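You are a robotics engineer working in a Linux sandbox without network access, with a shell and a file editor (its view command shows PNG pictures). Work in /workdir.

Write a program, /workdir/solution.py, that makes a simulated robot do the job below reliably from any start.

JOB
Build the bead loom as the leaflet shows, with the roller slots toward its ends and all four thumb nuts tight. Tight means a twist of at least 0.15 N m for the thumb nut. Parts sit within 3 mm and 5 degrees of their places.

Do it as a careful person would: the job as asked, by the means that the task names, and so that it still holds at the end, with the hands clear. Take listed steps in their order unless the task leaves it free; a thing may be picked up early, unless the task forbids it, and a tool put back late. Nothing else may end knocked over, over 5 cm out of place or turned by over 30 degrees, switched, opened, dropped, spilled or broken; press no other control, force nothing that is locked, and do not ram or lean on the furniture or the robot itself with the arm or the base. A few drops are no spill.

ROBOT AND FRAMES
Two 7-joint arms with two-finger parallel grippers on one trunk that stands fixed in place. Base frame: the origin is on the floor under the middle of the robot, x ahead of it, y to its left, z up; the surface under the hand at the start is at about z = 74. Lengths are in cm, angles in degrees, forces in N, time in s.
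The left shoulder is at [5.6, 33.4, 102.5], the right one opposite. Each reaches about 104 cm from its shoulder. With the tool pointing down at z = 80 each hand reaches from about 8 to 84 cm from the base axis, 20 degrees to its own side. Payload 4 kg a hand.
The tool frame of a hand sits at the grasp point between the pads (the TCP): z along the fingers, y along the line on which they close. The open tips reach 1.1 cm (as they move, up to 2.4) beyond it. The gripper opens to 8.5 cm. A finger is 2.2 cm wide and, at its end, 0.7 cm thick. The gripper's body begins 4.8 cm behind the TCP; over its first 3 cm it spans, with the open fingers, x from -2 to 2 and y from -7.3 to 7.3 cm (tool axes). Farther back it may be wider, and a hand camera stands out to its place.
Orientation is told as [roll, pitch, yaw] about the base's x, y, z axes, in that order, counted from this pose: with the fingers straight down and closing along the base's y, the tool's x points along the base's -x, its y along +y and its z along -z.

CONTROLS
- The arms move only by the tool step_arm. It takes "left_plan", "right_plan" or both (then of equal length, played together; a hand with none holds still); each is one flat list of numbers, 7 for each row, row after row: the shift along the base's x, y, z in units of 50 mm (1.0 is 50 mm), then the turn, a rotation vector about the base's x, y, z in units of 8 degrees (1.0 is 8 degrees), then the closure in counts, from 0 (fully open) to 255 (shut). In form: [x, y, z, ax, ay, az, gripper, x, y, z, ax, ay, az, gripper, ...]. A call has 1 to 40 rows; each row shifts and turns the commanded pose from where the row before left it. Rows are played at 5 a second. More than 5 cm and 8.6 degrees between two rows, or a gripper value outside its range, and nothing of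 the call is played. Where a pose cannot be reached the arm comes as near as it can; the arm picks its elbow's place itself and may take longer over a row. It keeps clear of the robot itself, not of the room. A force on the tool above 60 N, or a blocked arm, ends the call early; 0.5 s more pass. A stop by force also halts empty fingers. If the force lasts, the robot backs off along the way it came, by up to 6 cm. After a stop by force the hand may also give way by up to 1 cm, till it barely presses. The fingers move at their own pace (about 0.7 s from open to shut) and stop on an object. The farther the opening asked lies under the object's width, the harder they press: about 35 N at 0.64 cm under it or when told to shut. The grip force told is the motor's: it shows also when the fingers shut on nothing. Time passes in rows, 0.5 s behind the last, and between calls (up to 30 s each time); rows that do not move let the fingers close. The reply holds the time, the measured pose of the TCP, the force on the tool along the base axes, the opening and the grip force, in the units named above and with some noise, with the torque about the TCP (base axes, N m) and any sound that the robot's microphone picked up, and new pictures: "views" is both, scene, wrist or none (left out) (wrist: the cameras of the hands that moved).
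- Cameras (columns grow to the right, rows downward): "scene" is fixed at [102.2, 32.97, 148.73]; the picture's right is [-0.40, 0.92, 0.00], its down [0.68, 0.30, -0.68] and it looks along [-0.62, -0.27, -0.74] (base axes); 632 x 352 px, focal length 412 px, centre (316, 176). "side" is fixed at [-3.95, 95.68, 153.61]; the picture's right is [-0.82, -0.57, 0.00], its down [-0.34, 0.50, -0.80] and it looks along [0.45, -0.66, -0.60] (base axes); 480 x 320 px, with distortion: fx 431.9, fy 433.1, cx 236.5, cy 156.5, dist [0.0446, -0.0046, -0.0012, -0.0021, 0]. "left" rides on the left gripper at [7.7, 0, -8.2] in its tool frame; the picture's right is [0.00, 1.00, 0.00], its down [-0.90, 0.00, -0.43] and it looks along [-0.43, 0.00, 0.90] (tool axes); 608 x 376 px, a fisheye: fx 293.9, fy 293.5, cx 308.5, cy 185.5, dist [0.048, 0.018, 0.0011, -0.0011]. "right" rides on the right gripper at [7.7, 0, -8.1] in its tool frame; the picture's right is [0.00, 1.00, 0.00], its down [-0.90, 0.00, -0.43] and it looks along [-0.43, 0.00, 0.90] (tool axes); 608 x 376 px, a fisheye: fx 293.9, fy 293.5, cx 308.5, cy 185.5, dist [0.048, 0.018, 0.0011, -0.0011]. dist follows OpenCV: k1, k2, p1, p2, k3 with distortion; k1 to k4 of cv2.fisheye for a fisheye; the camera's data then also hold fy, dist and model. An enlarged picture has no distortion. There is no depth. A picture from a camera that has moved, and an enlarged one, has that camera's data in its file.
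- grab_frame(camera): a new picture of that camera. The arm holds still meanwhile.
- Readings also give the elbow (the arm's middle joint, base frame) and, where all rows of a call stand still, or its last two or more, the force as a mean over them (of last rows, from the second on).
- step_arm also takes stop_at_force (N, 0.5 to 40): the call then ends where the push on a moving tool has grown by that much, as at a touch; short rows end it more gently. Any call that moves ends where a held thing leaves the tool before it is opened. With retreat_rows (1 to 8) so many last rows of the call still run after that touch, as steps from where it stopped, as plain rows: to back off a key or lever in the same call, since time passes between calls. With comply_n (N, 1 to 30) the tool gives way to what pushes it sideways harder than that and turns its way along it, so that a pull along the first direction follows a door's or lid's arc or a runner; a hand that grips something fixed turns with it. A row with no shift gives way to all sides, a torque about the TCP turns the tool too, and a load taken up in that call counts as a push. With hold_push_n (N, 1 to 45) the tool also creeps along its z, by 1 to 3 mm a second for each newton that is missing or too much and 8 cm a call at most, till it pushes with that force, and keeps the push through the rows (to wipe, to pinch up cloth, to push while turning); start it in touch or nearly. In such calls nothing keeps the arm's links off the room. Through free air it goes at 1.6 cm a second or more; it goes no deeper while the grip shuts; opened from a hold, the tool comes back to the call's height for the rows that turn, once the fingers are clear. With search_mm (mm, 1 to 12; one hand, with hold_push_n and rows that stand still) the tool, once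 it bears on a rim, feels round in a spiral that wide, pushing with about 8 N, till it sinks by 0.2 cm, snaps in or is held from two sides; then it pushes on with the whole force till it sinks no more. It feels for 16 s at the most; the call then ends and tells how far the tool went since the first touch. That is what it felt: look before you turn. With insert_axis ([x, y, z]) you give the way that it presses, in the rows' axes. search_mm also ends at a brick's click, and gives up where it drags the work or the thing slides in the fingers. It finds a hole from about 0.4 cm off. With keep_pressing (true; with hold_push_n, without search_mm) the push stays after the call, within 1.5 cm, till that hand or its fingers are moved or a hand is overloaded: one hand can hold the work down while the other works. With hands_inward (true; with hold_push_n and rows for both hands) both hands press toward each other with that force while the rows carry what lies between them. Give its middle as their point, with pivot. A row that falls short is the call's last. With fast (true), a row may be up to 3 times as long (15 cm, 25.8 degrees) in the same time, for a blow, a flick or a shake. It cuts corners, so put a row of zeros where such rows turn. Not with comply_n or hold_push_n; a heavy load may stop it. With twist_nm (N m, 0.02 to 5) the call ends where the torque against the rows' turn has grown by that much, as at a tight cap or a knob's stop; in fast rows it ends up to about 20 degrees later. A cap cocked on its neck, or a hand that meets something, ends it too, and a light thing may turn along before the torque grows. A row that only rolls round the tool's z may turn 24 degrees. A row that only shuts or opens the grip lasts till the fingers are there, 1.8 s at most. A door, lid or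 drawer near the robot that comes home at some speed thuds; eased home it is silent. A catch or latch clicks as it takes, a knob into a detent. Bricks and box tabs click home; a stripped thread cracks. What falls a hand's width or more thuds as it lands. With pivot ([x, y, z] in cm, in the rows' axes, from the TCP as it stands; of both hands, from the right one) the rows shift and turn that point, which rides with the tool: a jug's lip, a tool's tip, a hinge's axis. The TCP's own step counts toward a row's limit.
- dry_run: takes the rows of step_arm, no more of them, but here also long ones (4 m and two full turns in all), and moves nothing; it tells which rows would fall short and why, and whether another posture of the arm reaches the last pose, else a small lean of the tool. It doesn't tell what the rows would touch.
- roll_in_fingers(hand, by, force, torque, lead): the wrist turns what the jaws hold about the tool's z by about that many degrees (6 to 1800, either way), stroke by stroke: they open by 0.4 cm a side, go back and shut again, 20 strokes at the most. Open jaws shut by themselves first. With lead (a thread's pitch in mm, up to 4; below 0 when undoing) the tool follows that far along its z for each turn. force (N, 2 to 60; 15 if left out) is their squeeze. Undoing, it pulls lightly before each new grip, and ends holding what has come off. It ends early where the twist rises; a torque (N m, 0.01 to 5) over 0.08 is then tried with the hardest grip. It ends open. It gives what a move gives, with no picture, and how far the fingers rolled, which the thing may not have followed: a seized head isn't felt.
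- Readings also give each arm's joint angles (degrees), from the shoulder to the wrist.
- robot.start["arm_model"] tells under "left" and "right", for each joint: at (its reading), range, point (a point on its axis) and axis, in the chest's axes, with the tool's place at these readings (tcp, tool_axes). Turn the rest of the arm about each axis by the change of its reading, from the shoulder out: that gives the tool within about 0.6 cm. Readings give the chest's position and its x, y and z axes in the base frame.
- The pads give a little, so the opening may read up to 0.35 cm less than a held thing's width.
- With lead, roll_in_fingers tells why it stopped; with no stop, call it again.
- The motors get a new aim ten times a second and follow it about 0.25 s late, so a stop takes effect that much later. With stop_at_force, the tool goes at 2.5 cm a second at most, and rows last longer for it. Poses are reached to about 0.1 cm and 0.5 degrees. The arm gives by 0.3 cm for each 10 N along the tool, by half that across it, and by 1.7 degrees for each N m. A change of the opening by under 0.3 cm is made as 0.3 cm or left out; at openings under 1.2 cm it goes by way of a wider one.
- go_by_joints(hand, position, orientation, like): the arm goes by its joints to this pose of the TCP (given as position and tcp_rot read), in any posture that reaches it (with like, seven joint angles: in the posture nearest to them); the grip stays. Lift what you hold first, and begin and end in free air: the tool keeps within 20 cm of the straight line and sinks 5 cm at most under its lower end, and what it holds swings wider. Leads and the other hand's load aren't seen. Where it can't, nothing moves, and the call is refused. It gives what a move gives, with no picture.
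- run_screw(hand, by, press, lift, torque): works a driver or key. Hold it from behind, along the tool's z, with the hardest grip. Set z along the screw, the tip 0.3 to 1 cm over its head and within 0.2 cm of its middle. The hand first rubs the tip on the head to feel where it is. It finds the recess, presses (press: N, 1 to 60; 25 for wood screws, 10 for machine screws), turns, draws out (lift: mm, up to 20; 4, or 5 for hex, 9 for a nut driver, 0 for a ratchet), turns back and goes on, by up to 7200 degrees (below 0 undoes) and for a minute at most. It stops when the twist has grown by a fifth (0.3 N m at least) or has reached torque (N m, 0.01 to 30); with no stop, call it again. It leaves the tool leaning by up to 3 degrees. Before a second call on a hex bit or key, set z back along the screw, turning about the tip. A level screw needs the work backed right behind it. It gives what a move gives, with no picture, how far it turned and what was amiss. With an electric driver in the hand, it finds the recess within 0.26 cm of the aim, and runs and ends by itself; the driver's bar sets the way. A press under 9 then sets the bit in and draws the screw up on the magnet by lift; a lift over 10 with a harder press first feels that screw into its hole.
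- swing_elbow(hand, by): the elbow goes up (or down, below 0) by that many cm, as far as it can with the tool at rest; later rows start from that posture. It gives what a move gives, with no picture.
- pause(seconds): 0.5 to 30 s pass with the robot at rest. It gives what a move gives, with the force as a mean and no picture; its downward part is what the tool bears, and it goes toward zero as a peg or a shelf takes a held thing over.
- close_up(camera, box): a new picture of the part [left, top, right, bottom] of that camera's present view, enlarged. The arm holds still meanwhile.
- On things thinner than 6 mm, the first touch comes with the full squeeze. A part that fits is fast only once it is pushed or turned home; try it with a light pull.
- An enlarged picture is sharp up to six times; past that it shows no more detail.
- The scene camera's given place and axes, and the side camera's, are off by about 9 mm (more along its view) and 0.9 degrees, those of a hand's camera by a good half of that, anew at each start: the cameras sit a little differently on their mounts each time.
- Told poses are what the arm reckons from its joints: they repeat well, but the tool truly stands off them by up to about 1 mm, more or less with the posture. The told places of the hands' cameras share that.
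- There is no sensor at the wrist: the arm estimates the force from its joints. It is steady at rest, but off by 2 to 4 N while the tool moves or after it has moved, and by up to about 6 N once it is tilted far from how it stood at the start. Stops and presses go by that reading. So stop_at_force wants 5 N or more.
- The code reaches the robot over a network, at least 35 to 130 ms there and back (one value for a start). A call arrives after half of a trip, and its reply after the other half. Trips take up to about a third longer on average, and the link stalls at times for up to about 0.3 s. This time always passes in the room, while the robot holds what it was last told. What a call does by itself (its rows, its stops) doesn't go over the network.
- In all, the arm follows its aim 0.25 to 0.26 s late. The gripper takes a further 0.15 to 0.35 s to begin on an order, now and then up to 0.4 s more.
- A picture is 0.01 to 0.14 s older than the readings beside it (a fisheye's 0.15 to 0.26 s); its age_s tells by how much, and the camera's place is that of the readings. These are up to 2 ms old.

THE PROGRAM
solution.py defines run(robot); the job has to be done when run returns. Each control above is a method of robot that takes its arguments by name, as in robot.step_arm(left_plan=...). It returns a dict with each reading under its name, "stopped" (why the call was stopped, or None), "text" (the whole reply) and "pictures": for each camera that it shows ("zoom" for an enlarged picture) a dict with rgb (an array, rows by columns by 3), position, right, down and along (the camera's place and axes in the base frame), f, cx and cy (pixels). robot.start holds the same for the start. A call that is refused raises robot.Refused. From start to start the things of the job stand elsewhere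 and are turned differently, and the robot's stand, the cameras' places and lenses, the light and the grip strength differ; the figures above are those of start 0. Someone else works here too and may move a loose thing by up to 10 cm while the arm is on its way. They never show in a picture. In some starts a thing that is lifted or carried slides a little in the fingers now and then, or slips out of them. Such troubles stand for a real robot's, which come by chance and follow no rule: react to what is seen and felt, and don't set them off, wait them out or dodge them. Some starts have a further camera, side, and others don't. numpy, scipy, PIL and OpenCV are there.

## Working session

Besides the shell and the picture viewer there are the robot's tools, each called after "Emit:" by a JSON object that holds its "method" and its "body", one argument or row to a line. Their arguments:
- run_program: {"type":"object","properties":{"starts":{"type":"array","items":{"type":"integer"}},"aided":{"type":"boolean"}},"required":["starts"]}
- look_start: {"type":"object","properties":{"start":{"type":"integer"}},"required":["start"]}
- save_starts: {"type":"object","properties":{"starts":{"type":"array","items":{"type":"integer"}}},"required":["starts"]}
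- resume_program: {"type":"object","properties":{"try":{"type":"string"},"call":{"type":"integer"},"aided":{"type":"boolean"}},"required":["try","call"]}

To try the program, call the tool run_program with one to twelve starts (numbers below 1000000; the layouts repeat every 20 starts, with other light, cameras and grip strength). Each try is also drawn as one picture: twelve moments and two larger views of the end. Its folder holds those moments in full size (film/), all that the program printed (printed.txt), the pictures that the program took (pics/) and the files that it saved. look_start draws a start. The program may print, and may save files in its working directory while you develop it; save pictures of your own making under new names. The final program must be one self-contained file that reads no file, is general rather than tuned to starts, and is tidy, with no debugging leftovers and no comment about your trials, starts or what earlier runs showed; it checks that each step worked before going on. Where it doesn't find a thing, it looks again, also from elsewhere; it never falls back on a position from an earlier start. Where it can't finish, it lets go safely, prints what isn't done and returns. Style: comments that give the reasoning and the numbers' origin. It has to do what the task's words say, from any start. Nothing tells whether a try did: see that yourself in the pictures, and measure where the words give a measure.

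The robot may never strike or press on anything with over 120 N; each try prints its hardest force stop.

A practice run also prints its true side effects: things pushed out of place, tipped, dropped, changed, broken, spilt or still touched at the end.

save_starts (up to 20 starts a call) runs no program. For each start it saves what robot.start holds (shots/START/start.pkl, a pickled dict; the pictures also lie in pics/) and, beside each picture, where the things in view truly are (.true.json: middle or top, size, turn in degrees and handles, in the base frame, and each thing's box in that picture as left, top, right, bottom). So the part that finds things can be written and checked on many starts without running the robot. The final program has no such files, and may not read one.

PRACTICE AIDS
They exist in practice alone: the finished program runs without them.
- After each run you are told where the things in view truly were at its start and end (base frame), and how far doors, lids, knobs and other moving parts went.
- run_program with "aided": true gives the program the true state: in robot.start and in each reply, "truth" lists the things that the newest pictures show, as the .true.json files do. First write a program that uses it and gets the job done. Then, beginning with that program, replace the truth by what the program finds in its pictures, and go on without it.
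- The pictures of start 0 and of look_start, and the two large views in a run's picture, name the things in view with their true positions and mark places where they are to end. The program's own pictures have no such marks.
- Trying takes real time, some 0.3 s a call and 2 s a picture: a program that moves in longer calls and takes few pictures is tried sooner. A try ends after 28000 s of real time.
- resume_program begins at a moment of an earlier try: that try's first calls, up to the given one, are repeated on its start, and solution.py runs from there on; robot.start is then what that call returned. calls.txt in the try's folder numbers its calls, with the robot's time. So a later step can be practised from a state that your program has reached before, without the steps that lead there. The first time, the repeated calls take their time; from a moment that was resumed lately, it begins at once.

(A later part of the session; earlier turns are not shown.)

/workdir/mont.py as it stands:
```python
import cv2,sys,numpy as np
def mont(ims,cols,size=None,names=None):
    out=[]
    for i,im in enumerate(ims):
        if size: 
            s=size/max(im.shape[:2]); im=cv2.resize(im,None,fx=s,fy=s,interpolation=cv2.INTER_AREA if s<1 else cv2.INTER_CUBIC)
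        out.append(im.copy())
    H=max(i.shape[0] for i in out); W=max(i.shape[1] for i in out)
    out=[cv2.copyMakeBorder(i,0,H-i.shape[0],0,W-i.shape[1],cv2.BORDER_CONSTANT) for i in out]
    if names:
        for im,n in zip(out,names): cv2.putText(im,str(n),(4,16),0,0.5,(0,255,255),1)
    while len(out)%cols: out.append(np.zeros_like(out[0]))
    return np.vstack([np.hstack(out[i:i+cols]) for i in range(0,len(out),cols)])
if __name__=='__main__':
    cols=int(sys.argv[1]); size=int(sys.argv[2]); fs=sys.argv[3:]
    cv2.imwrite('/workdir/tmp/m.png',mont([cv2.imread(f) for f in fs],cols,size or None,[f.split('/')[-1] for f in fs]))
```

```bash
cd /workdir; ls runs | tail -12; cat exp/drop.py exp/inj1.py; cat summ.py; d=$(ls -d runs/022*14*); echo $d; grep -vE "see_load|see_part|see_loom|      part" $d/log.txt | cut -c1-230 | head -150
```

```text
021_start4
021_start6
021_start7
021_start8
022_start1
022_start13
022_start14
022_start15
022_start16
022_start17
022_start18
022_start19


# ======== fault injection ========
_R=np.random.default_rng(); _D=dict(n=0,armed=None)
_travel=Job.travel; _insert=Job.insert; _play=Hand.play
def insert(s,move,seat):
    k=seat.kind
    if k.name in _D['kinds'] and _D.setdefault(k.name,0)<_D['most'] and _R.random()<_D['p']:
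        _D[k.name]+=1; _D['armed']=int(_R.integers(0,26))
    try: return _insert(s,move,seat)
    finally: _D['armed']=None
def play(h,rows,**o):
    a=_D['armed']
    if a is None or not h.load: return _play(h,rows,**o)
    if a>=len(rows)-1:
        _D['armed']=max(a-len(rows)+1,0); return _play(h,rows,**o)
    _D['armed']=None; name=h.load.kind.name; h.load=None
    rows=rows[:a+5]; plan=np.array(h.plan_of(rows)[h.side+'_plan']).reshape(-1,7); plan[a:,6]=255*(1-(h.width+0.7)/FULLY_OPEN)
    h.read(h.robot.step_arm(**{h.side+'_plan':plan[:40].ravel().tolist()})); h.aim=h.pose; h.grip(h.width+.2); h.grip(0)
    raise Trouble(f'INJECTED {name} at {h.pose[:3,3]}',h.pose[:3,3])
Job.insert=insert; Hand.play=play
_work=Job.fetch
def fetch(s,kind):
    if kind.name==_D.get('stop'): raise Budget()
    return _work(s,kind)
Job.fetch=fetch
def main(robot):
    _R.bit_generator.state=np.random.default_rng(int(abs(robot.start['left_position'][0])*1000)+SEED).bit_generator.state
    _run(robot)
SEED=1
_D.update(kinds=['cheek','roller','comb','thumb nut'],p=0.55,most=2)
def _tighten(s,hand,seat): seat.done=True
Job.tighten=_tighten
import sys,re,glob,numpy as np
for run in sys.argv[1:]:
  for d in sorted(glob.glob(f'/workdir/runs/{run}*')):
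    try: L=open(d+'/log.txt').read().split('\n')
    except: continue
    sh={}
    for l in L:
        m=re.search(r'(see_\w+|calibrate) \[.*sh ([\d.]+)',l)
        if m: sh.setdefault(m[1],[]).append(float(m[2]))
    print(d.split('/')[-1],L[-2].strip(),{k:(min(v),round(float(np.median(v)),2),len(v)) for k,v in sh.items()})
    for l in L:
        if 'PRINT' in l or 'Error' in l or ('step_arm' in l and 'FORCE' not in l and 'TWIST' not in l) or 'dry_run' in l or ("'stop_at_force': 10" in l): print('    ',l.strip()[:260])
runs/022_start14
     0 #0 find_table
    10 #10 calibrate left
    26 #13    calibrate [-0.34  0.5   0.44 -0.05  0.44  0.08] sh 1.00 n 393 d000
    30 #15    calibrate [ 0.47 -0.08  0.2  -0.32 -0.08  0.27] sh 0.98 n 315 d001
    33 #17    calibrate [ 1.29  0.6   0.33 -0.3  -0.56  0.21] sh 1.00 n 301 d002
    38 #19    calibrate [ 0.76  1.53  0.46  0.47 -0.3   0.11] sh 1.00 n 417 d003
    38 #19   camera [  8.11   0.51  -7.77 -20.   -19.47  88.86] base [50.32 -3.15 73.98  0.    0.   90.38]
    38 #19 calibrate right
    48 #22    calibrate [-0.04 -0.84 -0.05 -0.07 -0.02  0.13] sh 0.96 n 359 d004
    52 #24    calibrate [-0.79 -0.29 -0.36  0.05  0.11  0.15] sh 1.00 n 320 d005
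    55 #26    calibrate [-0.6   0.73 -0.21 -0.01  0.06  0.09] sh 1.00 n 310 d006
    60 #28    calibrate [ 0.65  0.55  0.13  0.31 -0.38  0.16] sh 1.00 n 400 d007
    60 #28   camera [  8.35   0.17  -8.33 -19.68 -19.7   88.53] base [50.29 -3.24 73.97  0.    0.   90.46]
    60 #28 survey
    94 #45 take_stock 247s base [50.32 -3.2  73.97  0.    0.   90.46] table [ 29. -61.] [89. 58.] 73.97 missing []
    94 #45     new leaflet [ 71.68 -13.83  79.22] yaw -0 up [-0.  0.  1.]
    94 #45     new cheek rack [54.89 25.59 74.95] yaw 28 up [-0.  0.  1.]
    94 #45     new roller rest [ 57.08 -26.44  74.48] yaw 90 up [-0.  0.  1.]
    94 #45     new cheek [47.46 21.62 78.71] yaw -61 up [0. 0. 1.]
    94 #45     new cheek [52.41 24.23 78.62] yaw -61 up [0.01 0.02 1.  ]
    94 #45     new cheek [57.39 26.9  78.68] yaw -62 up [-0.    0.02  1.  ]
    94 #45     new cheek [62.35 29.47 78.67] yaw -62 up [-0.01  0.01  1.  ]
    94 #45     new comb [ 41.6  -31.72  74.56] yaw 162 up [-0.01 -0.05  1.  ]
    94 #45     new comb [ 42.03 -22.34  74.59] yaw -0 up [0.   0.06 1.  ]
    94 #45     new roller [61.37 -7.35 75.07] yaw 89 up [-0.   -0.01  1.  ]
    94 #45     new roller [ 40.87 -43.65  75.18] yaw 110 up [-0.   -0.01  1.  ]
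    94 #45     new thumb nut [63.92  3.99 75.35] yaw 15 up [ 0.01 -0.02  1.  ]
    94 #45     new thumb nut [ 35.69 -11.68  75.32] yaw 1 up [-0.01  0.01  1.  ]
    94 #45     new thumb nut [ 32.23 -26.24  75.22] yaw 0 up [-0.    0.02  1.  ]
    94 #45     new thumb nut [34.31 23.02 75.39] yaw 14 up [ 0.03 -0.    1.  ]
    94 #47 take left cheek [47.46 21.62 78.71]>[54.23  7.63 76.02] cost 0.0 lean 0/0 wind 145/309 open 2.4 
   138 #56 insert left cheek [47.39 21.55 78.78]>[54.23  7.63 76.02] cost 0.0 lean 0/0 wind 144/309 open 2.4 cheek@[10.8 -4. ]
   143 #58     step_arm {} ['heard: thud'] [51.02, 14.17, 91.64] [-0.8, 2.2, 0.4] 1.93
   145 #60 PRINT Trouble: INJECTED cheek at [51.01 14.17 91.63].
   145 #60 look_round [51.01 14.17 91.63]
   158 #66 take_stock 263s base [50.28 -3.11 73.97  0.    0.   90.37] table [ 29. -61.] [89. 58.] 73.97 missing []
   158 #66     new cheek [55.31 10.79 76.62] yaw 73 up [ 0.  1. -0.] ?
   158 #66       TRUE loom cheek [55.6, 10.6, 76.6] 73.0 [6.4, 1.2, 9.0]
   158 #66       TRUE loom cheek [52.4, 24.1, 79.0] -62.0 [6.4, 1.2, 9.0]
   158 #66       TRUE loom cheek [57.4, 26.7, 79.0] -62.0 [6.4, 1.2, 9.0]
   158 #66       TRUE loom cheek [62.3, 29.3, 79.0] -62.0 [6.4, 1.2, 9.0]
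   201 #72 inspect cheek [55.31 10.79 76.62] yaw 73 up [ 0.  1. -0.] ?
   201 #72     is 929s cheek [55.31 10.78 76.7 ] yaw 73 up [-0.    1.   -0.01] sh 0.70 d012
   201 #74 take left cheek [55.31 10.78 76.7 ]>[34.4   1.5  74.57] cost 4.0 lean 0/0 wind 199/207 open 1.8 
   246 #83 set_down left cheek [55.26 10.77 76.65]>[34.4   1.5  74.57] cost 4.0 lean 0/0 wind 199/207 open 1.8
   259 #89     step_arm {'stop_at_force': 7} ['stopped in row 15 (left hand): FORCE'] [39.95, -3.47, 76.48] [-1.7, 1.4, 1.4] 0.56
   274 #98 inspect cheek [37.    0.   74.57] yaw 60 up [0. 1. 0.] ?
   274 #98     is 100s cheek [37.05  0.04 74.66] yaw 60 up [ 0.  1. -0.] sh 0.85 d018
   274 #100 take left cheek [57.39 26.9  78.68]>[ 46.35 -13.94  76.02] cost 0.0 lean 1/0 wind 136/150 open 2.4 
   318 #109 insert left cheek [57.31 26.76 78.79]>[ 46.35 -13.94  76.02] cost 0.0 lean 0/0 wind 135/150 open 2.4 cheek@[-10.8   4. ]
   323 #112 PRINT Trouble: INJECTED cheek at [57.32 26.64 91.68].
   323 #112 look_round [57.32 26.64 91.68]
   334 #118 take_stock 3s base [50.28 -3.11 73.97  0.    0.   90.37] table [ 29. -61.] [89. 58.] 73.97 missing []
   334 #118     new cheek [57.27 26.95 78.77] yaw -62 up [-0.01 -0.    1.  ]
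   334 #118       TRUE loom cheek [37.3, -0.2, 74.6] 60.0 [6.4, 1.2, 9.0]
   334 #118       TRUE loom cheek [52.4, 24.1, 79.0] -62.0 [6.4, 1.2, 9.0]
   334 #118       TRUE loom cheek [57.3, 26.8, 79.0] -62.0 [6.4, 1.2, 9.0]
   334 #118       TRUE loom cheek [62.3, 29.3, 79.0] -62.0 [6.4, 1.2, 9.0]
   334 #120 take left cheek [57.27 26.95 78.77]>[ 46.35 -13.94  76.02] cost 0.0 lean 0/0 wind 135/150 open 2.4 
   353 #129 insert left cheek [57.29 26.89 78.81]>[ 46.35 -13.94  76.02] cost 0.0 lean 0/0 wind 135/150 open 2.4 cheek@[-10.8   4. ]
   374 #140 finish cheek@[-10.8   4. ] left
   374 #140 see_seated left cheek@[-10.8   4. ]
   374 #141    see_seated [ 0.04 -0.01  0.    0.13  0.05  0.25] sh 0.90 n 320 d028
   374 #141   seated [ 0.04 -0.01  0.    0.13  0.05  0.25]
   374 #143 take left cheek [52.41 24.23 78.62]>[54.29  7.72 76.02] cost 0.0 lean 1/0 wind 320/129 open 2.4 
   396 #153 insert left cheek [52.31 24.14 78.77]>[54.29  7.72 76.02] cost 0.0 lean 0/0 wind 319/129 open 2.4 cheek@[10.8 -4. ]
   397 #154     step_arm {} ['stopped in row 5 (left hand): the held thing left the tool'] [52.29, 24.21, 91.68] [-0.6, 0.7, 1.0] 0.0
   397 #154 PRINT Trouble: a cheek slipped out of the fingers.
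   397 #154 look_round [52.29 24.21 91.68]
   412 #160 take_stock 227s base [50.37 -3.11 73.97  0.    0.   90.43] table [ 29. -61.] [89. 58.] 73.97 missing []
   412 #160     new cheek [41.05 27.47 74.56] yaw -91 up [-0.01  1.    0.01] ?
   412 #160       TRUE loom cheek [37.3, -0.2, 74.6] 60.0 [6.4, 1.2, 9.0]
   412 #160       TRUE loom cheek [40.8, 27.3, 74.6] -91.0 [6.4, 1.2, 9.0]
   412 #160       TRUE loom cheek [46.4, -14.0, 79.3] -89.0 [6.4, 1.2, 9.0]
   412 #160       TRUE loom cheek [62.3, 29.3, 79.0] -62.0 [6.4, 1.2, 9.0]
   455 #166 inspect cheek [41.05 27.47 74.56] yaw -91 up [-0.01  1.    0.01] ?
   455 #166     is 396s cheek [41.01 27.38 74.68] yaw -91 up [-0.  1.  0.] sh 0.80 d033
   455 #168 take left cheek [62.35 29.47 78.67]>[54.29  7.72 76.02] cost 0.0 lean 1/0 wind 313/129 open 2.4 
   498 #177 insert left cheek [62.24 29.35 78.77]>[54.29  7.72 76.02] cost 0.0 lean 0/0 wind 312/129 open 2.4 cheek@[10.8 -4. ]
   522 #188 finish cheek@[10.8 -4. ] left
   522 #188 see_seated left cheek@[10.8 -4. ]
   522 #189    see_seated [-0.03  0.03  0.03  0.02 -0.01  0.03] sh 0.94 n 297 d041
   522 #189   seated [-0.03  0.03  0.03  0.02 -0.01  0.03]
   529 #193 take right cheek [37.05  0.04 74.66]>[46.21  7.64 76.02] cost 11.0 lean 40/50 wind 42/162 open 7.6 
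   546 #202 PRINT Trouble: a cheek slipped out of the fingers.
   546 #202 look_round [38.23 -0.59 78.41]
   546 #203     step_arm {} ['stopped in row 1 (right hand): the held thing left the tool'] [38.22, -0.56, 78.5] [0.6, 1.6, -1.2] 3.92
   546 #203 PRINT Trouble: the right hand met something.
   546 #203 look_round [38.22 -0.56 78.5 ]
   558 #210 take_stock 287s base [50.33 -3.2  73.97  0.    0.   90.49] table [ 29. -61.] [89. 58.] 73.97 missing []
   558 #210     new cheek [37.01  0.17 74.6 ] yaw 61 up [ 0.01  1.   -0.  ] ?
   558 #210       TRUE loom cheek [37.2, 0.0, 74.6] 61.0 [6.4, 1.2, 9.0]
   558 #210       TRUE loom cheek [40.8, 27.3, 74.6] -91.0 [6.4, 1.2, 9.0]
   558 #210       TRUE loom cheek [46.4, -14.0, 79.3] -89.0 [6.4, 1.2, 9.0]
   558 #210       TRUE loom cheek [54.2, 7.6, 79.3] 91.0 [6.4, 1.2, 9.0]
   604 #217 inspect cheek [37.01  0.17 74.6 ] yaw 61 up [ 0.01  1.   -0.  ] ?
   604 #217     is 305s cheek [37.02  0.23 74.65] yaw 60 up [-0.01  1.   -0.  ] sh 0.77 d046
   639 #220 take right cheek [37.02  0.23 74.65]>[46.24  7.56 76.02] cost 11.0 lean 45/45 wind 41/154 open 7.6 
   656 #229 insert right cheek [37.05  0.13 74.65]>[46.24  7.56 76.02] cost 11.0 lean 45/45 wind 40/154 open 7.6 cheek@[10.8  4. ]
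   678 #240 finish cheek@[10.8  4. ] right
   678 #240 see_seated right cheek@[10.8  4. ]
   678 #241    see_seated [-0.05  0.07  0.04  0.13 -0.05 -0.12] sh 0.92 n 550 d054
   678 #241   seated [-0.05  0.07  0.04  0.13 -0.05 -0.12]
   691 #245 take left cheek [41.01 27.38 74.68]>[38.5  -2.6  74.57] cost 3.2 lean 10/10 wind 196/180 open 7.6 
   708 #254 set_down left cheek [40.99 27.36 74.68]>[38.5  -2.6  74.57] cost 3.2 lean 10/10 wind 196/180 open 7.6
   716 #257     step_arm {'stop_at_force': 10} ['stopped in row 9 (left hand): the held thing left the tool'] [36.8, 0.36, 80.88] [-1.9, -0.2, 0.8] 5.32
   716 #257 PRINT Trouble: a cheek slipped out of the fingers.
   716 #257 look_round [36.8   0.36 80.88]
   729 #264 take_stock 152s base [50.35 -3.14 73.97  0.    0.   90.41] table [ 29. -61.] [89. 58.] 73.97 missing []
   729 #264     new cheek [37.15  0.1  74.69] yaw -150 up [ 0.  1. -0.] ?
   729 #264       TRUE loom cheek [46.2, 7.5, 79.3] 90.0 [6.4, 1.2, 9.0]
   729 #264       TRUE loom cheek [37.0, 0.2, 74.6] -150.0 [6.4, 1.2, 9.0]
   729 #264       TRUE loom cheek [46.4, -14.0, 79.3] -89.0 [6.4, 1.2, 9.0]
   729 #264       TRUE loom cheek [54.2, 7.6, 79.3] 91.0 [6.4, 1.2, 9.0]
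   772 #270 inspect cheek [37.15  0.1  74.69] yaw -150 up [ 0.  1. -0.] ?
   772 #270     is 190s cheek [37.13  0.07 74.72] yaw -150 up [ 0.01  1.   -0.  ] sh 0.62 d059
   808 #273 take right cheek [37.13  0.07 74.72]>[37.    0.   75.17] cost 10.8 lean 45/45 wind 159/40 open 7.6 
   826 #282 set_down right cheek [37.11  0.   74.64]>[37.    0.   75.17] cost 10.8 lean 45/45 wind 160/40 open 7.6
   840 #288     step_arm {'stop_at_force': 7} ['stopped in row 15 (right hand): FORCE'] [37.73, -1.12, 79.55] [-0.4, 0.0, 0.9] 6.4
   858 #298 inspect cheek [37.    0.   78.17] yaw -150 up [0. 0. 1.] ?
   858 #298     is 25s cheek [37.    0.25 78.38] yaw -150 up [-0. -0.  1.] sh 0.82 d065
   879 #301 take right cheek [37.    0.25 78.38]>[ 54.43 -13.91  76.02] cost 0.0 lean 0/0 wind 207/122 open 2.4 
   894 #310 insert right cheek [36.97  0.15 78.3 ]>[ 54.43 -13.91  76.02] cost 0.0 lean 0/0 wind 207/122 open 2.4 cheek@[-10.8  -4. ]
   914 #321 finish cheek@[-10.8  -4. ] right
   914 #321 see_seated right cheek@[-10.8  -4. ]
   914 #322    see_seated [0.02 0.03 0.02 0.02 0.23 0.06] sh 0.95 n 297 d073
   914 #322   seated [0.02 0.03 0.02 0.02 0.23 0.06]
   914 #324 take right roller [61.37 -7.35 75.07]>[ 50.42 -15.61  80.02] cost 0.1 lean 0/0 wind 127/211 open 3.5 
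   935 #334 insert right roller [61.34 -7.36 75.28]>[ 50.42 -15.61  80.02] cost 0.1 lean 1/0 wind 127/211 open 3.5 roller@[-12.4   0. ]
   938 #336     step_arm {} ['stopped in row 5 (right hand): the held thing left the tool'] [58.13, -9.78, 88.04] [0.5, 1.8, 0.5] 0.0
   940 #338 PRINT Trouble: INJECTED roller at [58.13 -9.76 88.03].
   940 #338 look_round [58.13 -9.76 88.03]
   951 #344 take_stock 31s base [50.28 -3.19 73.97  0.    0.   90.49] table [ 29. -61.] [89. 58.] 73.97 missing []
   951 #344     new roller [59.27 -7.65 75.13] yaw 75 up [-0. -0.  1.] ?
   951 #344       TRUE warp roller [59.3, -7.7, 75.2] 165.0 [2.4, 12.0, 2.3]
   951 #344       TRUE warp roller [40.9, -43.7, 75.2] 19.0 [2.4, 12.0, 2.3]
   979 #350 inspect roller [59.27 -7.65 75.13] yaw 75 up [-0. -0.  1.] ?
   979 #350     is 14s roller [59.27 -7.67 75.26] yaw 75 up [-0.    0.02  1.  ] sh 0.87 d078
   979 #352 take right roller [ 40.87 -43.65  75.18]>[50.17  9.21 80.02] cost 0.8 lean 10/10 wind 45/243 open 3.5 
  1006 #361 insert right roller [ 40.93 -43.72  75.27]>[50.17  9.21 80.02] cost 0.8 lean 10/10 wind 45/243 open 3.5 roller@[12.4  0. ]
  1027 #372 finish roller@[12.4  0. ] right
  1027 #372 see_seated right roller@[12.4  0. ]
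  1027 #373    see_seated [-0.11  0.1   0.05 -0.01 -0.09  0.06] sh 0.90 n 418 d086
  1027 #373   seated [-0.11  0.1   0.05 -0.01 -0.09  0.06]
  1027 #375 take right roller [59.27 -7.67 75.26]>[ 50.39 -15.61  80.02] cost 7.8 lean 1/0 wind 141/211 open 2.9 
  1046 #385 insert right roller [59.29 -7.66 75.31]>[ 50.39 -15.61  80.02] cost 7.8 lean 0/0 wind 141/211 open 2.9 roller@[-12.4   0. ]
  1062 #396 PRINT Trouble: INJECTED roller at [ 52.46 -15.63  83.69].
  1062 #396 look_round [ 52.46 -15.63  83.69]
  1074 #403 take_stock 26s base [50.32 -3.21 73.97  0.    0.   90.5 ] table [ 29. -61.] [89. 58.] 73.97 missing []
  1074 #403     new roller [ 50.46 -15.7   79.94] yaw 0 up [-0.    0.02  1.  ] ?
```

```bash
cd /workdir; d=runs/022_start14; grep -vE "see_load|see_part|see_loom|      part|TRUE|seated" $d/log.txt | cut -c1-250 | sed -n '118,400p' | awk 'NR>45' | head -90
```

```text
  1559 #611     new thumb nut [34.52 -0.29 75.49] yaw -157 up [-0.83  0.1   0.56] ?
  1586 #618 inspect thumb nut [34.52 -0.29 75.49] yaw -157 up [-0.83  0.1   0.56] ?
  1586 #618     is 12s thumb nut [34.5  -0.43 75.41] yaw -144 up [-0.8   0.21  0.56] sh 0.93 d137
  1586 #619     dry_run {} ['right hand would fall short: row 14, 15 (row 14: joint 6, 7 at its end (1 is at the shoulder); short by 0.2 cm and 24.0 degrees; another posture of the arm reaches the la'] None None None
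  1586 #619 PRINT Trouble: the right arm has no posture for the grip that was meant.
  1599 #621     dry_run {} ['left hand would fall short: row 5, 6, 7, 8, 9 (row 5: joint 4 at its end (1 is at the shoulder); short by 2.2 cm and 6.0 degrees; another posture of the arm reaches the l'] None None None
  1599 #621 PRINT Trouble: the left arm has no posture for the grip that was meant.
  1599 #622     dry_run {} ['right hand would fall short: row 10, 11 (row 10: joint 6, 7 at its end (1 is at the shoulder); short by 3.1 cm and 15.0 degrees; another posture of the arm reaches the la'] None None None
  1599 #622 PRINT Trouble: the right arm has no posture for the grip that was meant.
  1599 #623     dry_run {} ['left hand would fall short: row 5, 6, 7, 8, 9 (row 5: joint 4 at its end (1 is at the shoulder); short by 2.2 cm and 6.0 degrees; another posture of the arm reaches the l'] None None None
  1599 #623 PRINT Trouble: the left arm has no posture for the grip that was meant.
  1599 #624     dry_run {} ['right hand would fall short: row 10, 11 (row 10: joint 6, 7 at its end (1 is at the shoulder); short by 3.1 cm and 15.0 degrees; another posture of the arm reaches the la'] None None None
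  1599 #624 PRINT Trouble: the right arm has no posture for the grip that was meant.
  1599 #625     dry_run {} ['left hand would fall short: row 5, 6, 7, 8, 9 (row 5: joint 4 at its end (1 is at the shoulder); short by 2.2 cm and 6.0 degrees; another posture of the arm reaches the l'] None None None
  1599 #625 PRINT Trouble: the left arm has no posture for the grip that was meant.
  1599 #626     dry_run {} ['right hand would fall short: row 10, 11 (row 10: joint 6, 7 at its end (1 is at the shoulder); short by 3.1 cm and 15.0 degrees; another posture of the arm reaches the la'] None None None
  1599 #626 PRINT Trouble: the right arm has no posture for the grip that was meant.
  1599 #627     dry_run {} ['left hand would fall short: row 5, 6, 7, 8, 9 (row 5: joint 4 at its end (1 is at the shoulder); short by 2.2 cm and 6.0 degrees; another posture of the arm reaches the l'] None None None
  1599 #627 PRINT Trouble: the left arm has no posture for the grip that was meant.
  1599 #629 take left thumb nut [66.97 17.54 75.37]>[38.21  8.7  75.27] cost 5.2 lean 9/5 wind 40/173 open 3.2 
  1624 #638 set_down left thumb nut [66.98 17.46 75.47]>[38.21  8.7  75.27] cost 5.2 lean 10/5 wind 41/173 open 3.2
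  1638 #644     step_arm {'stop_at_force': 7} ['stopped in row 16 (left hand): FORCE'] [37.55, 7.94, 77.21] [-0.4, 0.2, 0.9] 1.96
  1654 #653 inspect thumb nut [37.    8.   75.27] yaw -150 up [-1.  0.  0.] ?
  1654 #653 PRINT Trouble: what looked like a thumb nut is none.
  1654 #653 look_round [37.    8.   75.27]
  1696 #659 take_stock 25s base [50.28 -3.12 73.97  0.    0.   90.47] table [ 29. -61.] [89. 58.] 73.97 missing []
  1696 #659     new thumb nut [35.5  10.61 75.26] yaw -177 up [-1.   -0.01  0.01] ?
  1723 #665 inspect thumb nut [35.5  10.61 75.26] yaw -177 up [-1.   -0.01  0.01] ?
  1723 #665     is 113s thumb nut [35.53 10.56 75.38] yaw 120 up [-0.84 -0.55  0.  ] sh 0.78 d143
  1758 #668 take right thumb nut [35.53 10.56 75.38]>[37.    8.   73.97] cost 9.6 lean 45/45 wind 193/332 open 3.8 
  1776 #677 set_down right thumb nut [35.58 10.44 75.4 ]>[37.    8.   73.97] cost 9.6 lean 45/45 wind 204/332 open 3.8
  1797 #684     step_arm {'stop_at_force': 7} ['stopped in row 15 (right hand): FORCE'] [35.98, 8.6, 76.65] [-0.3, 0.9, -0.3] 2.59
  1801 #686 leave
  1809 #688 PRINT Not done: thumb nut, thumb nut.
  1809 #688 real 4622
```

```bash
cd /workdir; d=runs/022_start16; grep -n "PRINT" $d/log.txt | cut -c1-120 | head -20; grep -vE "see_part|      part|seated" $d/log.txt | cut -c1-210 | awk '/insert .* roller/{f=1} f' | head -110
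```

```text
38:   144 #60 PRINT Trouble: INJECTED cheek at [48.42  0.42 91.74].
56:   242 #86 PRINT Trouble: INJECTED cheek at [48.33 10.74 91.74].
172:   645 #262 PRINT Trouble: a roller would not go into its place.
185:   723 #293 PRINT Trouble: INJECTED roller at [56.91 -4.87 88.02].
200:   802 #322 PRINT Trouble: INJECTED roller at [48.71  5.97 88.02].
216:   871 #349 PRINT Trouble: the loom is not where it was seen.
235:   956 #388 PRINT Trouble: the loom is not where it was seen.
254:  1039 #427 PRINT Trouble: the loom is not where it was seen.
273:  1150 #466 PRINT Trouble: the loom is not where it was seen.
289:  1279 #505 PRINT Not done: roller, comb, comb, thumb nut, thumb nut, thumb nut, thumb nut.
   537 #205 insert right roller [ 59.05 -19.5   75.83]>[ 45.24 -13.77  80.06] cost 0.5 lean 5/0 wind 308/36 open 3.5 roller@[-12.4   0. ]
   548 #209    see_load [-0.05 -0.01 -0.07  0.08 -0.31 -0.03] sh 0.86 n 484 d052
   548 #209    see_loom [-0.12  0.01  0.    0.09  0.   -0.01] sh 0.84 n 364 d053
   552 #212    see_load [-0.   -0.    0.    0.11  0.02  0.05] sh 0.84 n 489 d054
   552 #212    see_loom [ 0.05 -0.07  0.01  0.08 -0.11 -0.06] sh 0.93 n 399 d055
   562 #216 finish roller@[-12.4   0. ] right
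   562 #217    see_loom [ 0.01  0.07 -0.01  0.14  0.11  0.14] sh 0.89 n 728 d056
   562 #219 take right roller [ 37.68 -40.19  75.14]>[45.36 10.97 80.06] cost 1.9 lean 15/15 wind 153/78 open 3.5 
   584 #229 insert right roller [ 37.75 -40.13  75.33]>[45.36 10.97 80.06] cost 1.9 lean 15/15 wind 155/78 open 3.5 roller@[12.4  0. ]
   591 #233    see_load [-0.06  0.    0.02 -0.08  0.05 -0.08] sh 0.90 n 391 d060
   591 #233    see_loom [ 0.01 -0.05 -0.07 -0.16 -0.02 -0.17] sh 0.94 n 447 d061
   595 #236    see_load [ 0.01  0.    0.   -0.07 -0.02  0.01] sh 0.90 n 408 d062
   595 #236    see_loom [-0.02 -0.01 -0.06 -0.1   0.   -0.  ] sh 0.81 n 426 d063
   599 #238     step_arm {'stop_at_force': 9} ['stopped in row 5 (right hand): FORCE'] [45.14, 10.97, 84.54] [-1.4, -1.6, 1.6] 2.41
   600 #240    see_load [ 0.   -0.    0.01 -0.02 -0.36  0.04] sh 0.91 n 410 d064
   600 #240    see_loom [-0.02 -0.02 -0.04 -0.14 -0.01  0.07] sh 0.85 n 425 d065
   604 #242     step_arm {'stop_at_force': 9} ['stopped in row 10 (right hand): FORCE'] [45.08, 10.92, 83.34] [2.2, -1.1, 0.0] 2.41
   606 #244    see_load [ -0.29   0.    -0.05   0.02 -10.44   0.17] sh 0.52 n 349 d066
   606 #244    see_loom [ 0.02  0.02 -0.07 -0.14  0.02 -0.  ] sh 0.86 n 455 d067
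   618 #247    see_load [ 0.01 -0.    0.    0.05 -0.01 -0.02] sh 0.96 n 321 d068
   618 #247    see_loom [ 0.03 -0.03  0.01 -0.06  0.03  0.  ] sh 0.83 n 422 d069
   623 #249     step_arm {'stop_at_force': 9} ['stopped in row 12 (right hand): FORCE'] [44.83, 11.02, 82.43] [-1.3, -2.1, 2.0] 2.41
   624 #251    see_load [-0.   -0.    0.    0.07  0.03 -0.  ] sh 0.95 n 324 d070
   624 #251    see_loom [-0.04  0.08  0.    0.    0.06 -0.07] sh 0.89 n 425 d071
   630 #253     step_arm {'stop_at_force': 9} ['stopped in row 12 (right hand): FORCE'] [44.82, 10.99, 82.49] [-1.0, -2.2, 1.7] 2.41
   631 #255    see_load [ 0.    0.    0.    0.09  0.01 -0.02] sh 0.94 n 327 d072
   631 #255    see_loom [ 0.01 -0.01 -0.02  0.05 -0.1   0.13] sh 0.91 n 424 d073
   636 #257     step_arm {'stop_at_force': 9} ['stopped in row 12 (right hand): FORCE'] [44.72, 10.91, 82.45] [-1.0, -1.3, 3.0] 2.41
   638 #259    see_load [-0.   -0.01  0.    0.08  0.05  0.08] sh 0.95 n 324 d074
   638 #259    see_loom [-0.03  0.   -0.01  0.04 -0.11  0.  ] sh 0.86 n 422 d075
   643 #261     step_arm {'stop_at_force': 9} ['stopped in row 13 (right hand): FORCE'] [44.8, 10.99, 82.37] [-1.1, -1.1, 1.6] 2.41
   645 #262 PRINT Trouble: a roller would not go into its place.
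   645 #262 put_aside right
   645 #263 set_down right roller [45.28 10.85 83.63]>[57.   -5.   75.18] cost 2.3 lean 27/27 wind 100/248 open 3.6
   657 #267    see_load [-0.01  0.    0.    0.    1.15 -0.04] sh 0.82 n 272 d076
   669 #269     step_arm {'stop_at_force': 7} ['stopped in row 15 (right hand): FORCE'] [57.27, -5.63, 76.68] [-1.4, -0.9, 1.6] 2.41
   688 #278 inspect roller [57.   -5.   75.18] yaw -60 up [0. 0. 1.] ?
   688 #278     is 21s roller [56.86 -4.97 75.29] yaw -60 up [-0.   -0.06  1.  ] sh 0.87 d079
   702 #281 take left roller [56.86 -4.97 75.29]>[45.39 10.92 80.06] cost 0.1 lean 4/0 wind 164/40 open 3.5 
   718 #290 insert left roller [56.88 -4.95 75.28]>[45.39 10.92 80.06] cost 0.1 lean 3/0 wind 165/40 open 3.5 roller@[12.4  0. ]
   723 #293 PRINT Trouble: INJECTED roller at [56.91 -4.87 88.02].
   723 #293 look_round [56.91 -4.87 88.02]
   737 #300 take_stock 57s base [45.2  -1.45 74.01  0.    0.   89.63] table [ 24. -61.] [84. 59.] 74.01 missing []
   737 #300     new roller [56.44 -5.01 75.22] yaw 122 up [0.   0.06 1.  ] ?
   737 #300       TRUE warp roller [45.3, -13.7, 80.0] -90.0 [2.4, 12.0, 2.3]
   737 #300       TRUE warp roller [56.5, -5.0, 75.2] 32.0 [2.4, 12.0, 2.3]
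   765 #306 inspect roller [56.44 -5.01 75.22] yaw 122 up [0.   0.06 1.  ] ?
   765 #306     is 21s roller [56.5  -5.01 75.4 ] yaw 122 up [-0.01  0.04  1.  ] sh 0.89 d084
   780 #309 take left roller [56.5  -5.01 75.4 ]>[45.28 10.95 80.06] cost 0.0 lean 2/0 wind 167/220 open 3.5 
   796 #318 insert left roller [56.49 -5.03 75.31]>[45.28 10.95 80.06] cost 0.0 lean 1/0 wind 168/220 open 3.5 roller@[12.4  0. ]
   799 #320     step_arm {} ['heard: thud'] [48.69, 5.97, 88.02] [-1.0, -0.4, -1.5] 3.0
   802 #322 PRINT Trouble: INJECTED roller at [48.71  5.97 88.02].
   802 #322 look_round [48.71  5.97 88.02]
   816 #328 take_stock 49s base [45.31 -1.44 74.01  0.    0.   89.65] table [ 24. -61.] [84. 59.] 74.01 missing []
   816 #328     new roller [56.77  0.84 75.24] yaw 133 up [-0.01 -0.04  1.  ] ?
   816 #328       TRUE warp roller [45.3, -13.7, 80.0] -90.0 [2.4, 12.0, 2.3]
   816 #328       TRUE warp roller [56.8, 0.8, 75.2] -137.0 [2.4, 12.0, 2.3]
   841 #334 inspect roller [56.77  0.84 75.24] yaw 133 up [-0.01 -0.04  1.  ] ?
   841 #334     is 32s roller [56.75  0.86 75.29] yaw 133 up [ 0.01 -0.17  0.99] sh 0.87 d089
   841 #336 take left roller [56.75  0.86 75.29]>[45.39 10.96 80.06] cost 1.2 lean 10/0 wind 189/220 open 3.5 
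   866 #345 insert left roller [56.76  0.84 75.31]>[45.39 10.96 80.06] cost 1.2 lean 11/0 wind 191/220 open 3.5 roller@[12.4  0. ]
   871 #349    see_load [-0.05 -0.05  0.01 -0.18  0.08  0.04] sh 0.85 n 491 d092
   871 #349    see_loom [-0.02 -0.    0.    0.01 -0.05  0.06] sh 0.54 n 288 d093
   871 #349 PRINT Trouble: the loom is not where it was seen.
   871 #349 look_round [45.31 -1.44 76.01]
   886 #356 take_stock 2s base [45.33 -1.44 74.01  0.    0.   89.66] table [ 24. -61.] [84. 59.] 74.01 missing []
   886 #356       TRUE warp roller [45.3, -13.7, 80.0] -90.0 [2.4, 12.0, 2.3]
   886 #356       TRUE warp roller [48.7, 0.8, 96.2] -27.0 [2.4, 12.0, 2.3]
   886 #356 put_aside left
   886 #357 set_down left roller [48.66  0.8  96.27]>[57.   -5.   75.18] cost 0.0 lean 12/0 wind 278/136 open 3.5
   895 #360    see_load [ 0.01  0.    0.   -0.14  0.05 -0.05] sh 0.88 n 390 d094
   900 #362     step_arm {'stop_at_force': 7} ['stopped in row 15 (left hand): FORCE'] [56.94, -4.0, 76.89] [-0.9, -1.0, 2.0] 2.33
   919 #372 inspect roller [57.   -5.   75.18] yaw 90 up [0. 0. 1.] ?
   919 #372     is 22s roller [56.73 -5.04 75.39] yaw 90 up [0. 0. 1.] sh 0.82 d097
   934 #375 take left roller [56.73 -5.04 75.39]>[45.4  10.96 80.06] cost 0.0 lean 0/0 wind 137/219 open 3.5 
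   950 #384 insert left roller [56.71 -5.06 75.31]>[45.4  10.96 80.06] cost 0.0 lean 1/0 wind 138/219 open 3.5 roller@[12.4  0. ]
   956 #388    see_load [ 0.08 -0.   -0.05 -0.2  -0.11  0.19] sh 0.88 n 459 d100
   956 #388    see_loom [-0.03  0.02 -0.05  0.01 -0.04 -0.09] sh 0.56 n 332 d101
   956 #388 PRINT Trouble: the loom is not where it was seen.
   956 #388 look_round [45.33 -1.44 76.01]
   971 #395 take_stock 2s base [45.35 -1.43 74.01  0.    0.   89.6 ] table [ 24. -61.] [84. 59.] 74.01 missing []
   971 #395       TRUE warp roller [45.3, -13.7, 80.0] -90.0 [2.4, 12.0, 2.3]
   971 #395       TRUE warp roller [48.1, -2.4, 96.1] -65.0 [2.4, 12.0, 2.3]
   971 #395 put_aside left
   971 #396 set_down left roller [48.07 -2.41 96.24]>[57.   -5.   75.18] cost 0.0 lean 12/0 wind 226/137 open 3.6
   980 #399    see_load [ 0.01  0.   -0.   -0.11  0.02 -0.12] sh 0.92 n 366 d102
   985 #401     step_arm {'stop_at_force': 7} ['stopped in row 15 (left hand): FORCE'] [57.0, -5.14, 76.7] [0.7, -1.9, 0.6] 2.37
  1004 #411 inspect roller [57.   -5.   75.18] yaw 90 up [0. 0. 1.] ?
  1004 #411     is 15s roller [57.02 -5.05 75.38] yaw 90 up [ 0.   -0.1   0.99] sh 0.84 d105
  1017 #414 take left roller [57.02 -5.05 75.38]>[45.43 10.97 80.06] cost 0.2 lean 6/0 wind 142/219 open 3.5 
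  1033 #423 insert left roller [57.   -5.06 75.28]>[45.43 10.97 80.06] cost 0.2 lean 7/0 wind 142/219 open 3.5 roller@[12.4  0. ]
  1039 #427    see_load [ 0.01 -0.01  0.02 -0.19  0.15 -0.04] sh 0.88 n 463 d108
  1039 #427    see_loom [-0.02  0.07 -0.05  0.01 -0.02 -0.01] sh 0.52 n 326 d109
  1039 #427 PRINT Trouble: the loom is not where it was seen.
  1039 #427 look_round [45.35 -1.43 76.01]
  1054 #434 take_stock 3s base [45.34 -1.42 74.01  0.    0.   89.67] table [ 24. -61.] [84. 59.] 74.01 missing []
  1054 #434       TRUE warp roller [45.3, -13.7, 80.0] -90.0 [2.4, 12.0, 2.3]
  1054 #434       TRUE warp roller [47.9, 0.1, 96.2] -26.0 [2.4, 12.0, 2.3]
  1054 #434 put_aside left
  1054 #435 set_down left roller [47.9   0.08 96.29]>[57.   -5.   75.18] cost 0.0 lean 12/0 wind 278/137 open 3.6
  1063 #438    see_load [ 0.01 -0.   -0.   -0.12  0.02 -0.  ] sh 0.89 n 366 d110
  1068 #440     step_arm {'stop_at_force': 7} ['stopped in row 15 (left hand): FORCE'] [57.02, -5.18, 76.73] [-1.5, 0.0, 0.6] 2.33
  1087 #450 inspect roller [57.   -5.   75.18] yaw 90 up [0. 0. 1.] ?
  1087 #450     is 228s roller [56.39 -5.14 75.37] yaw -90 up [-0.01  0.1   1.  ] sh 0.68 d113
  1124 #453 take left roller [56.39 -5.14 75.37]>[45.41 10.98 80.06] cost 0.2 lean 6/0 wind 322/219 open 3.5 
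  1144 #462 insert left roller [56.4  -5.13 75.3 ]>[45.41 10.98 80.06] cost 0.2 lean 7/0 wind 323/219 open 3.5 roller@[12.4  0. ]
  1150 #466    see_load [ 0.1   0.02  0.01 -0.16 -0.06  0.09] sh 0.87 n 451 d116
  1150 #466    see_loom [-0.03  0.03 -0.03  0.02 -0.04  0.12] sh 0.55 n 351 d117
  1150 #466 PRINT Trouble: the loom is not where it was seen.
  1150 #466 look_round [45.34 -1.42 76.01]
```

```bash
cd /workdir; d=runs/022_start16; python3 mont.py 2 640 $d/d062_see_load.jpg $d/d063_see_loom.jpg $d/d072_see_load.jpg $d/d093_see_loom.jpg; ls $d | grep -v "^d[0-9]" | head -40
```

```text
calls.txt
film
film.png
insp0072.pkl
insp0098.pkl
insp0278.pkl
insp0306.pkl
insp0334.pkl
insp0372.pkl
insp0411.pkl
insp0450.pkl
insp0489.pkl
insp0504.pkl
joints.txt
log.txt
pics
printed.txt
solution.py
stock0045.pkl
stock0066.pkl
stock0092.pkl
stock0300.pkl
stock0328.pkl
stock0356.pkl
stock0395.pkl
stock0434.pkl
stock0473.pkl
```

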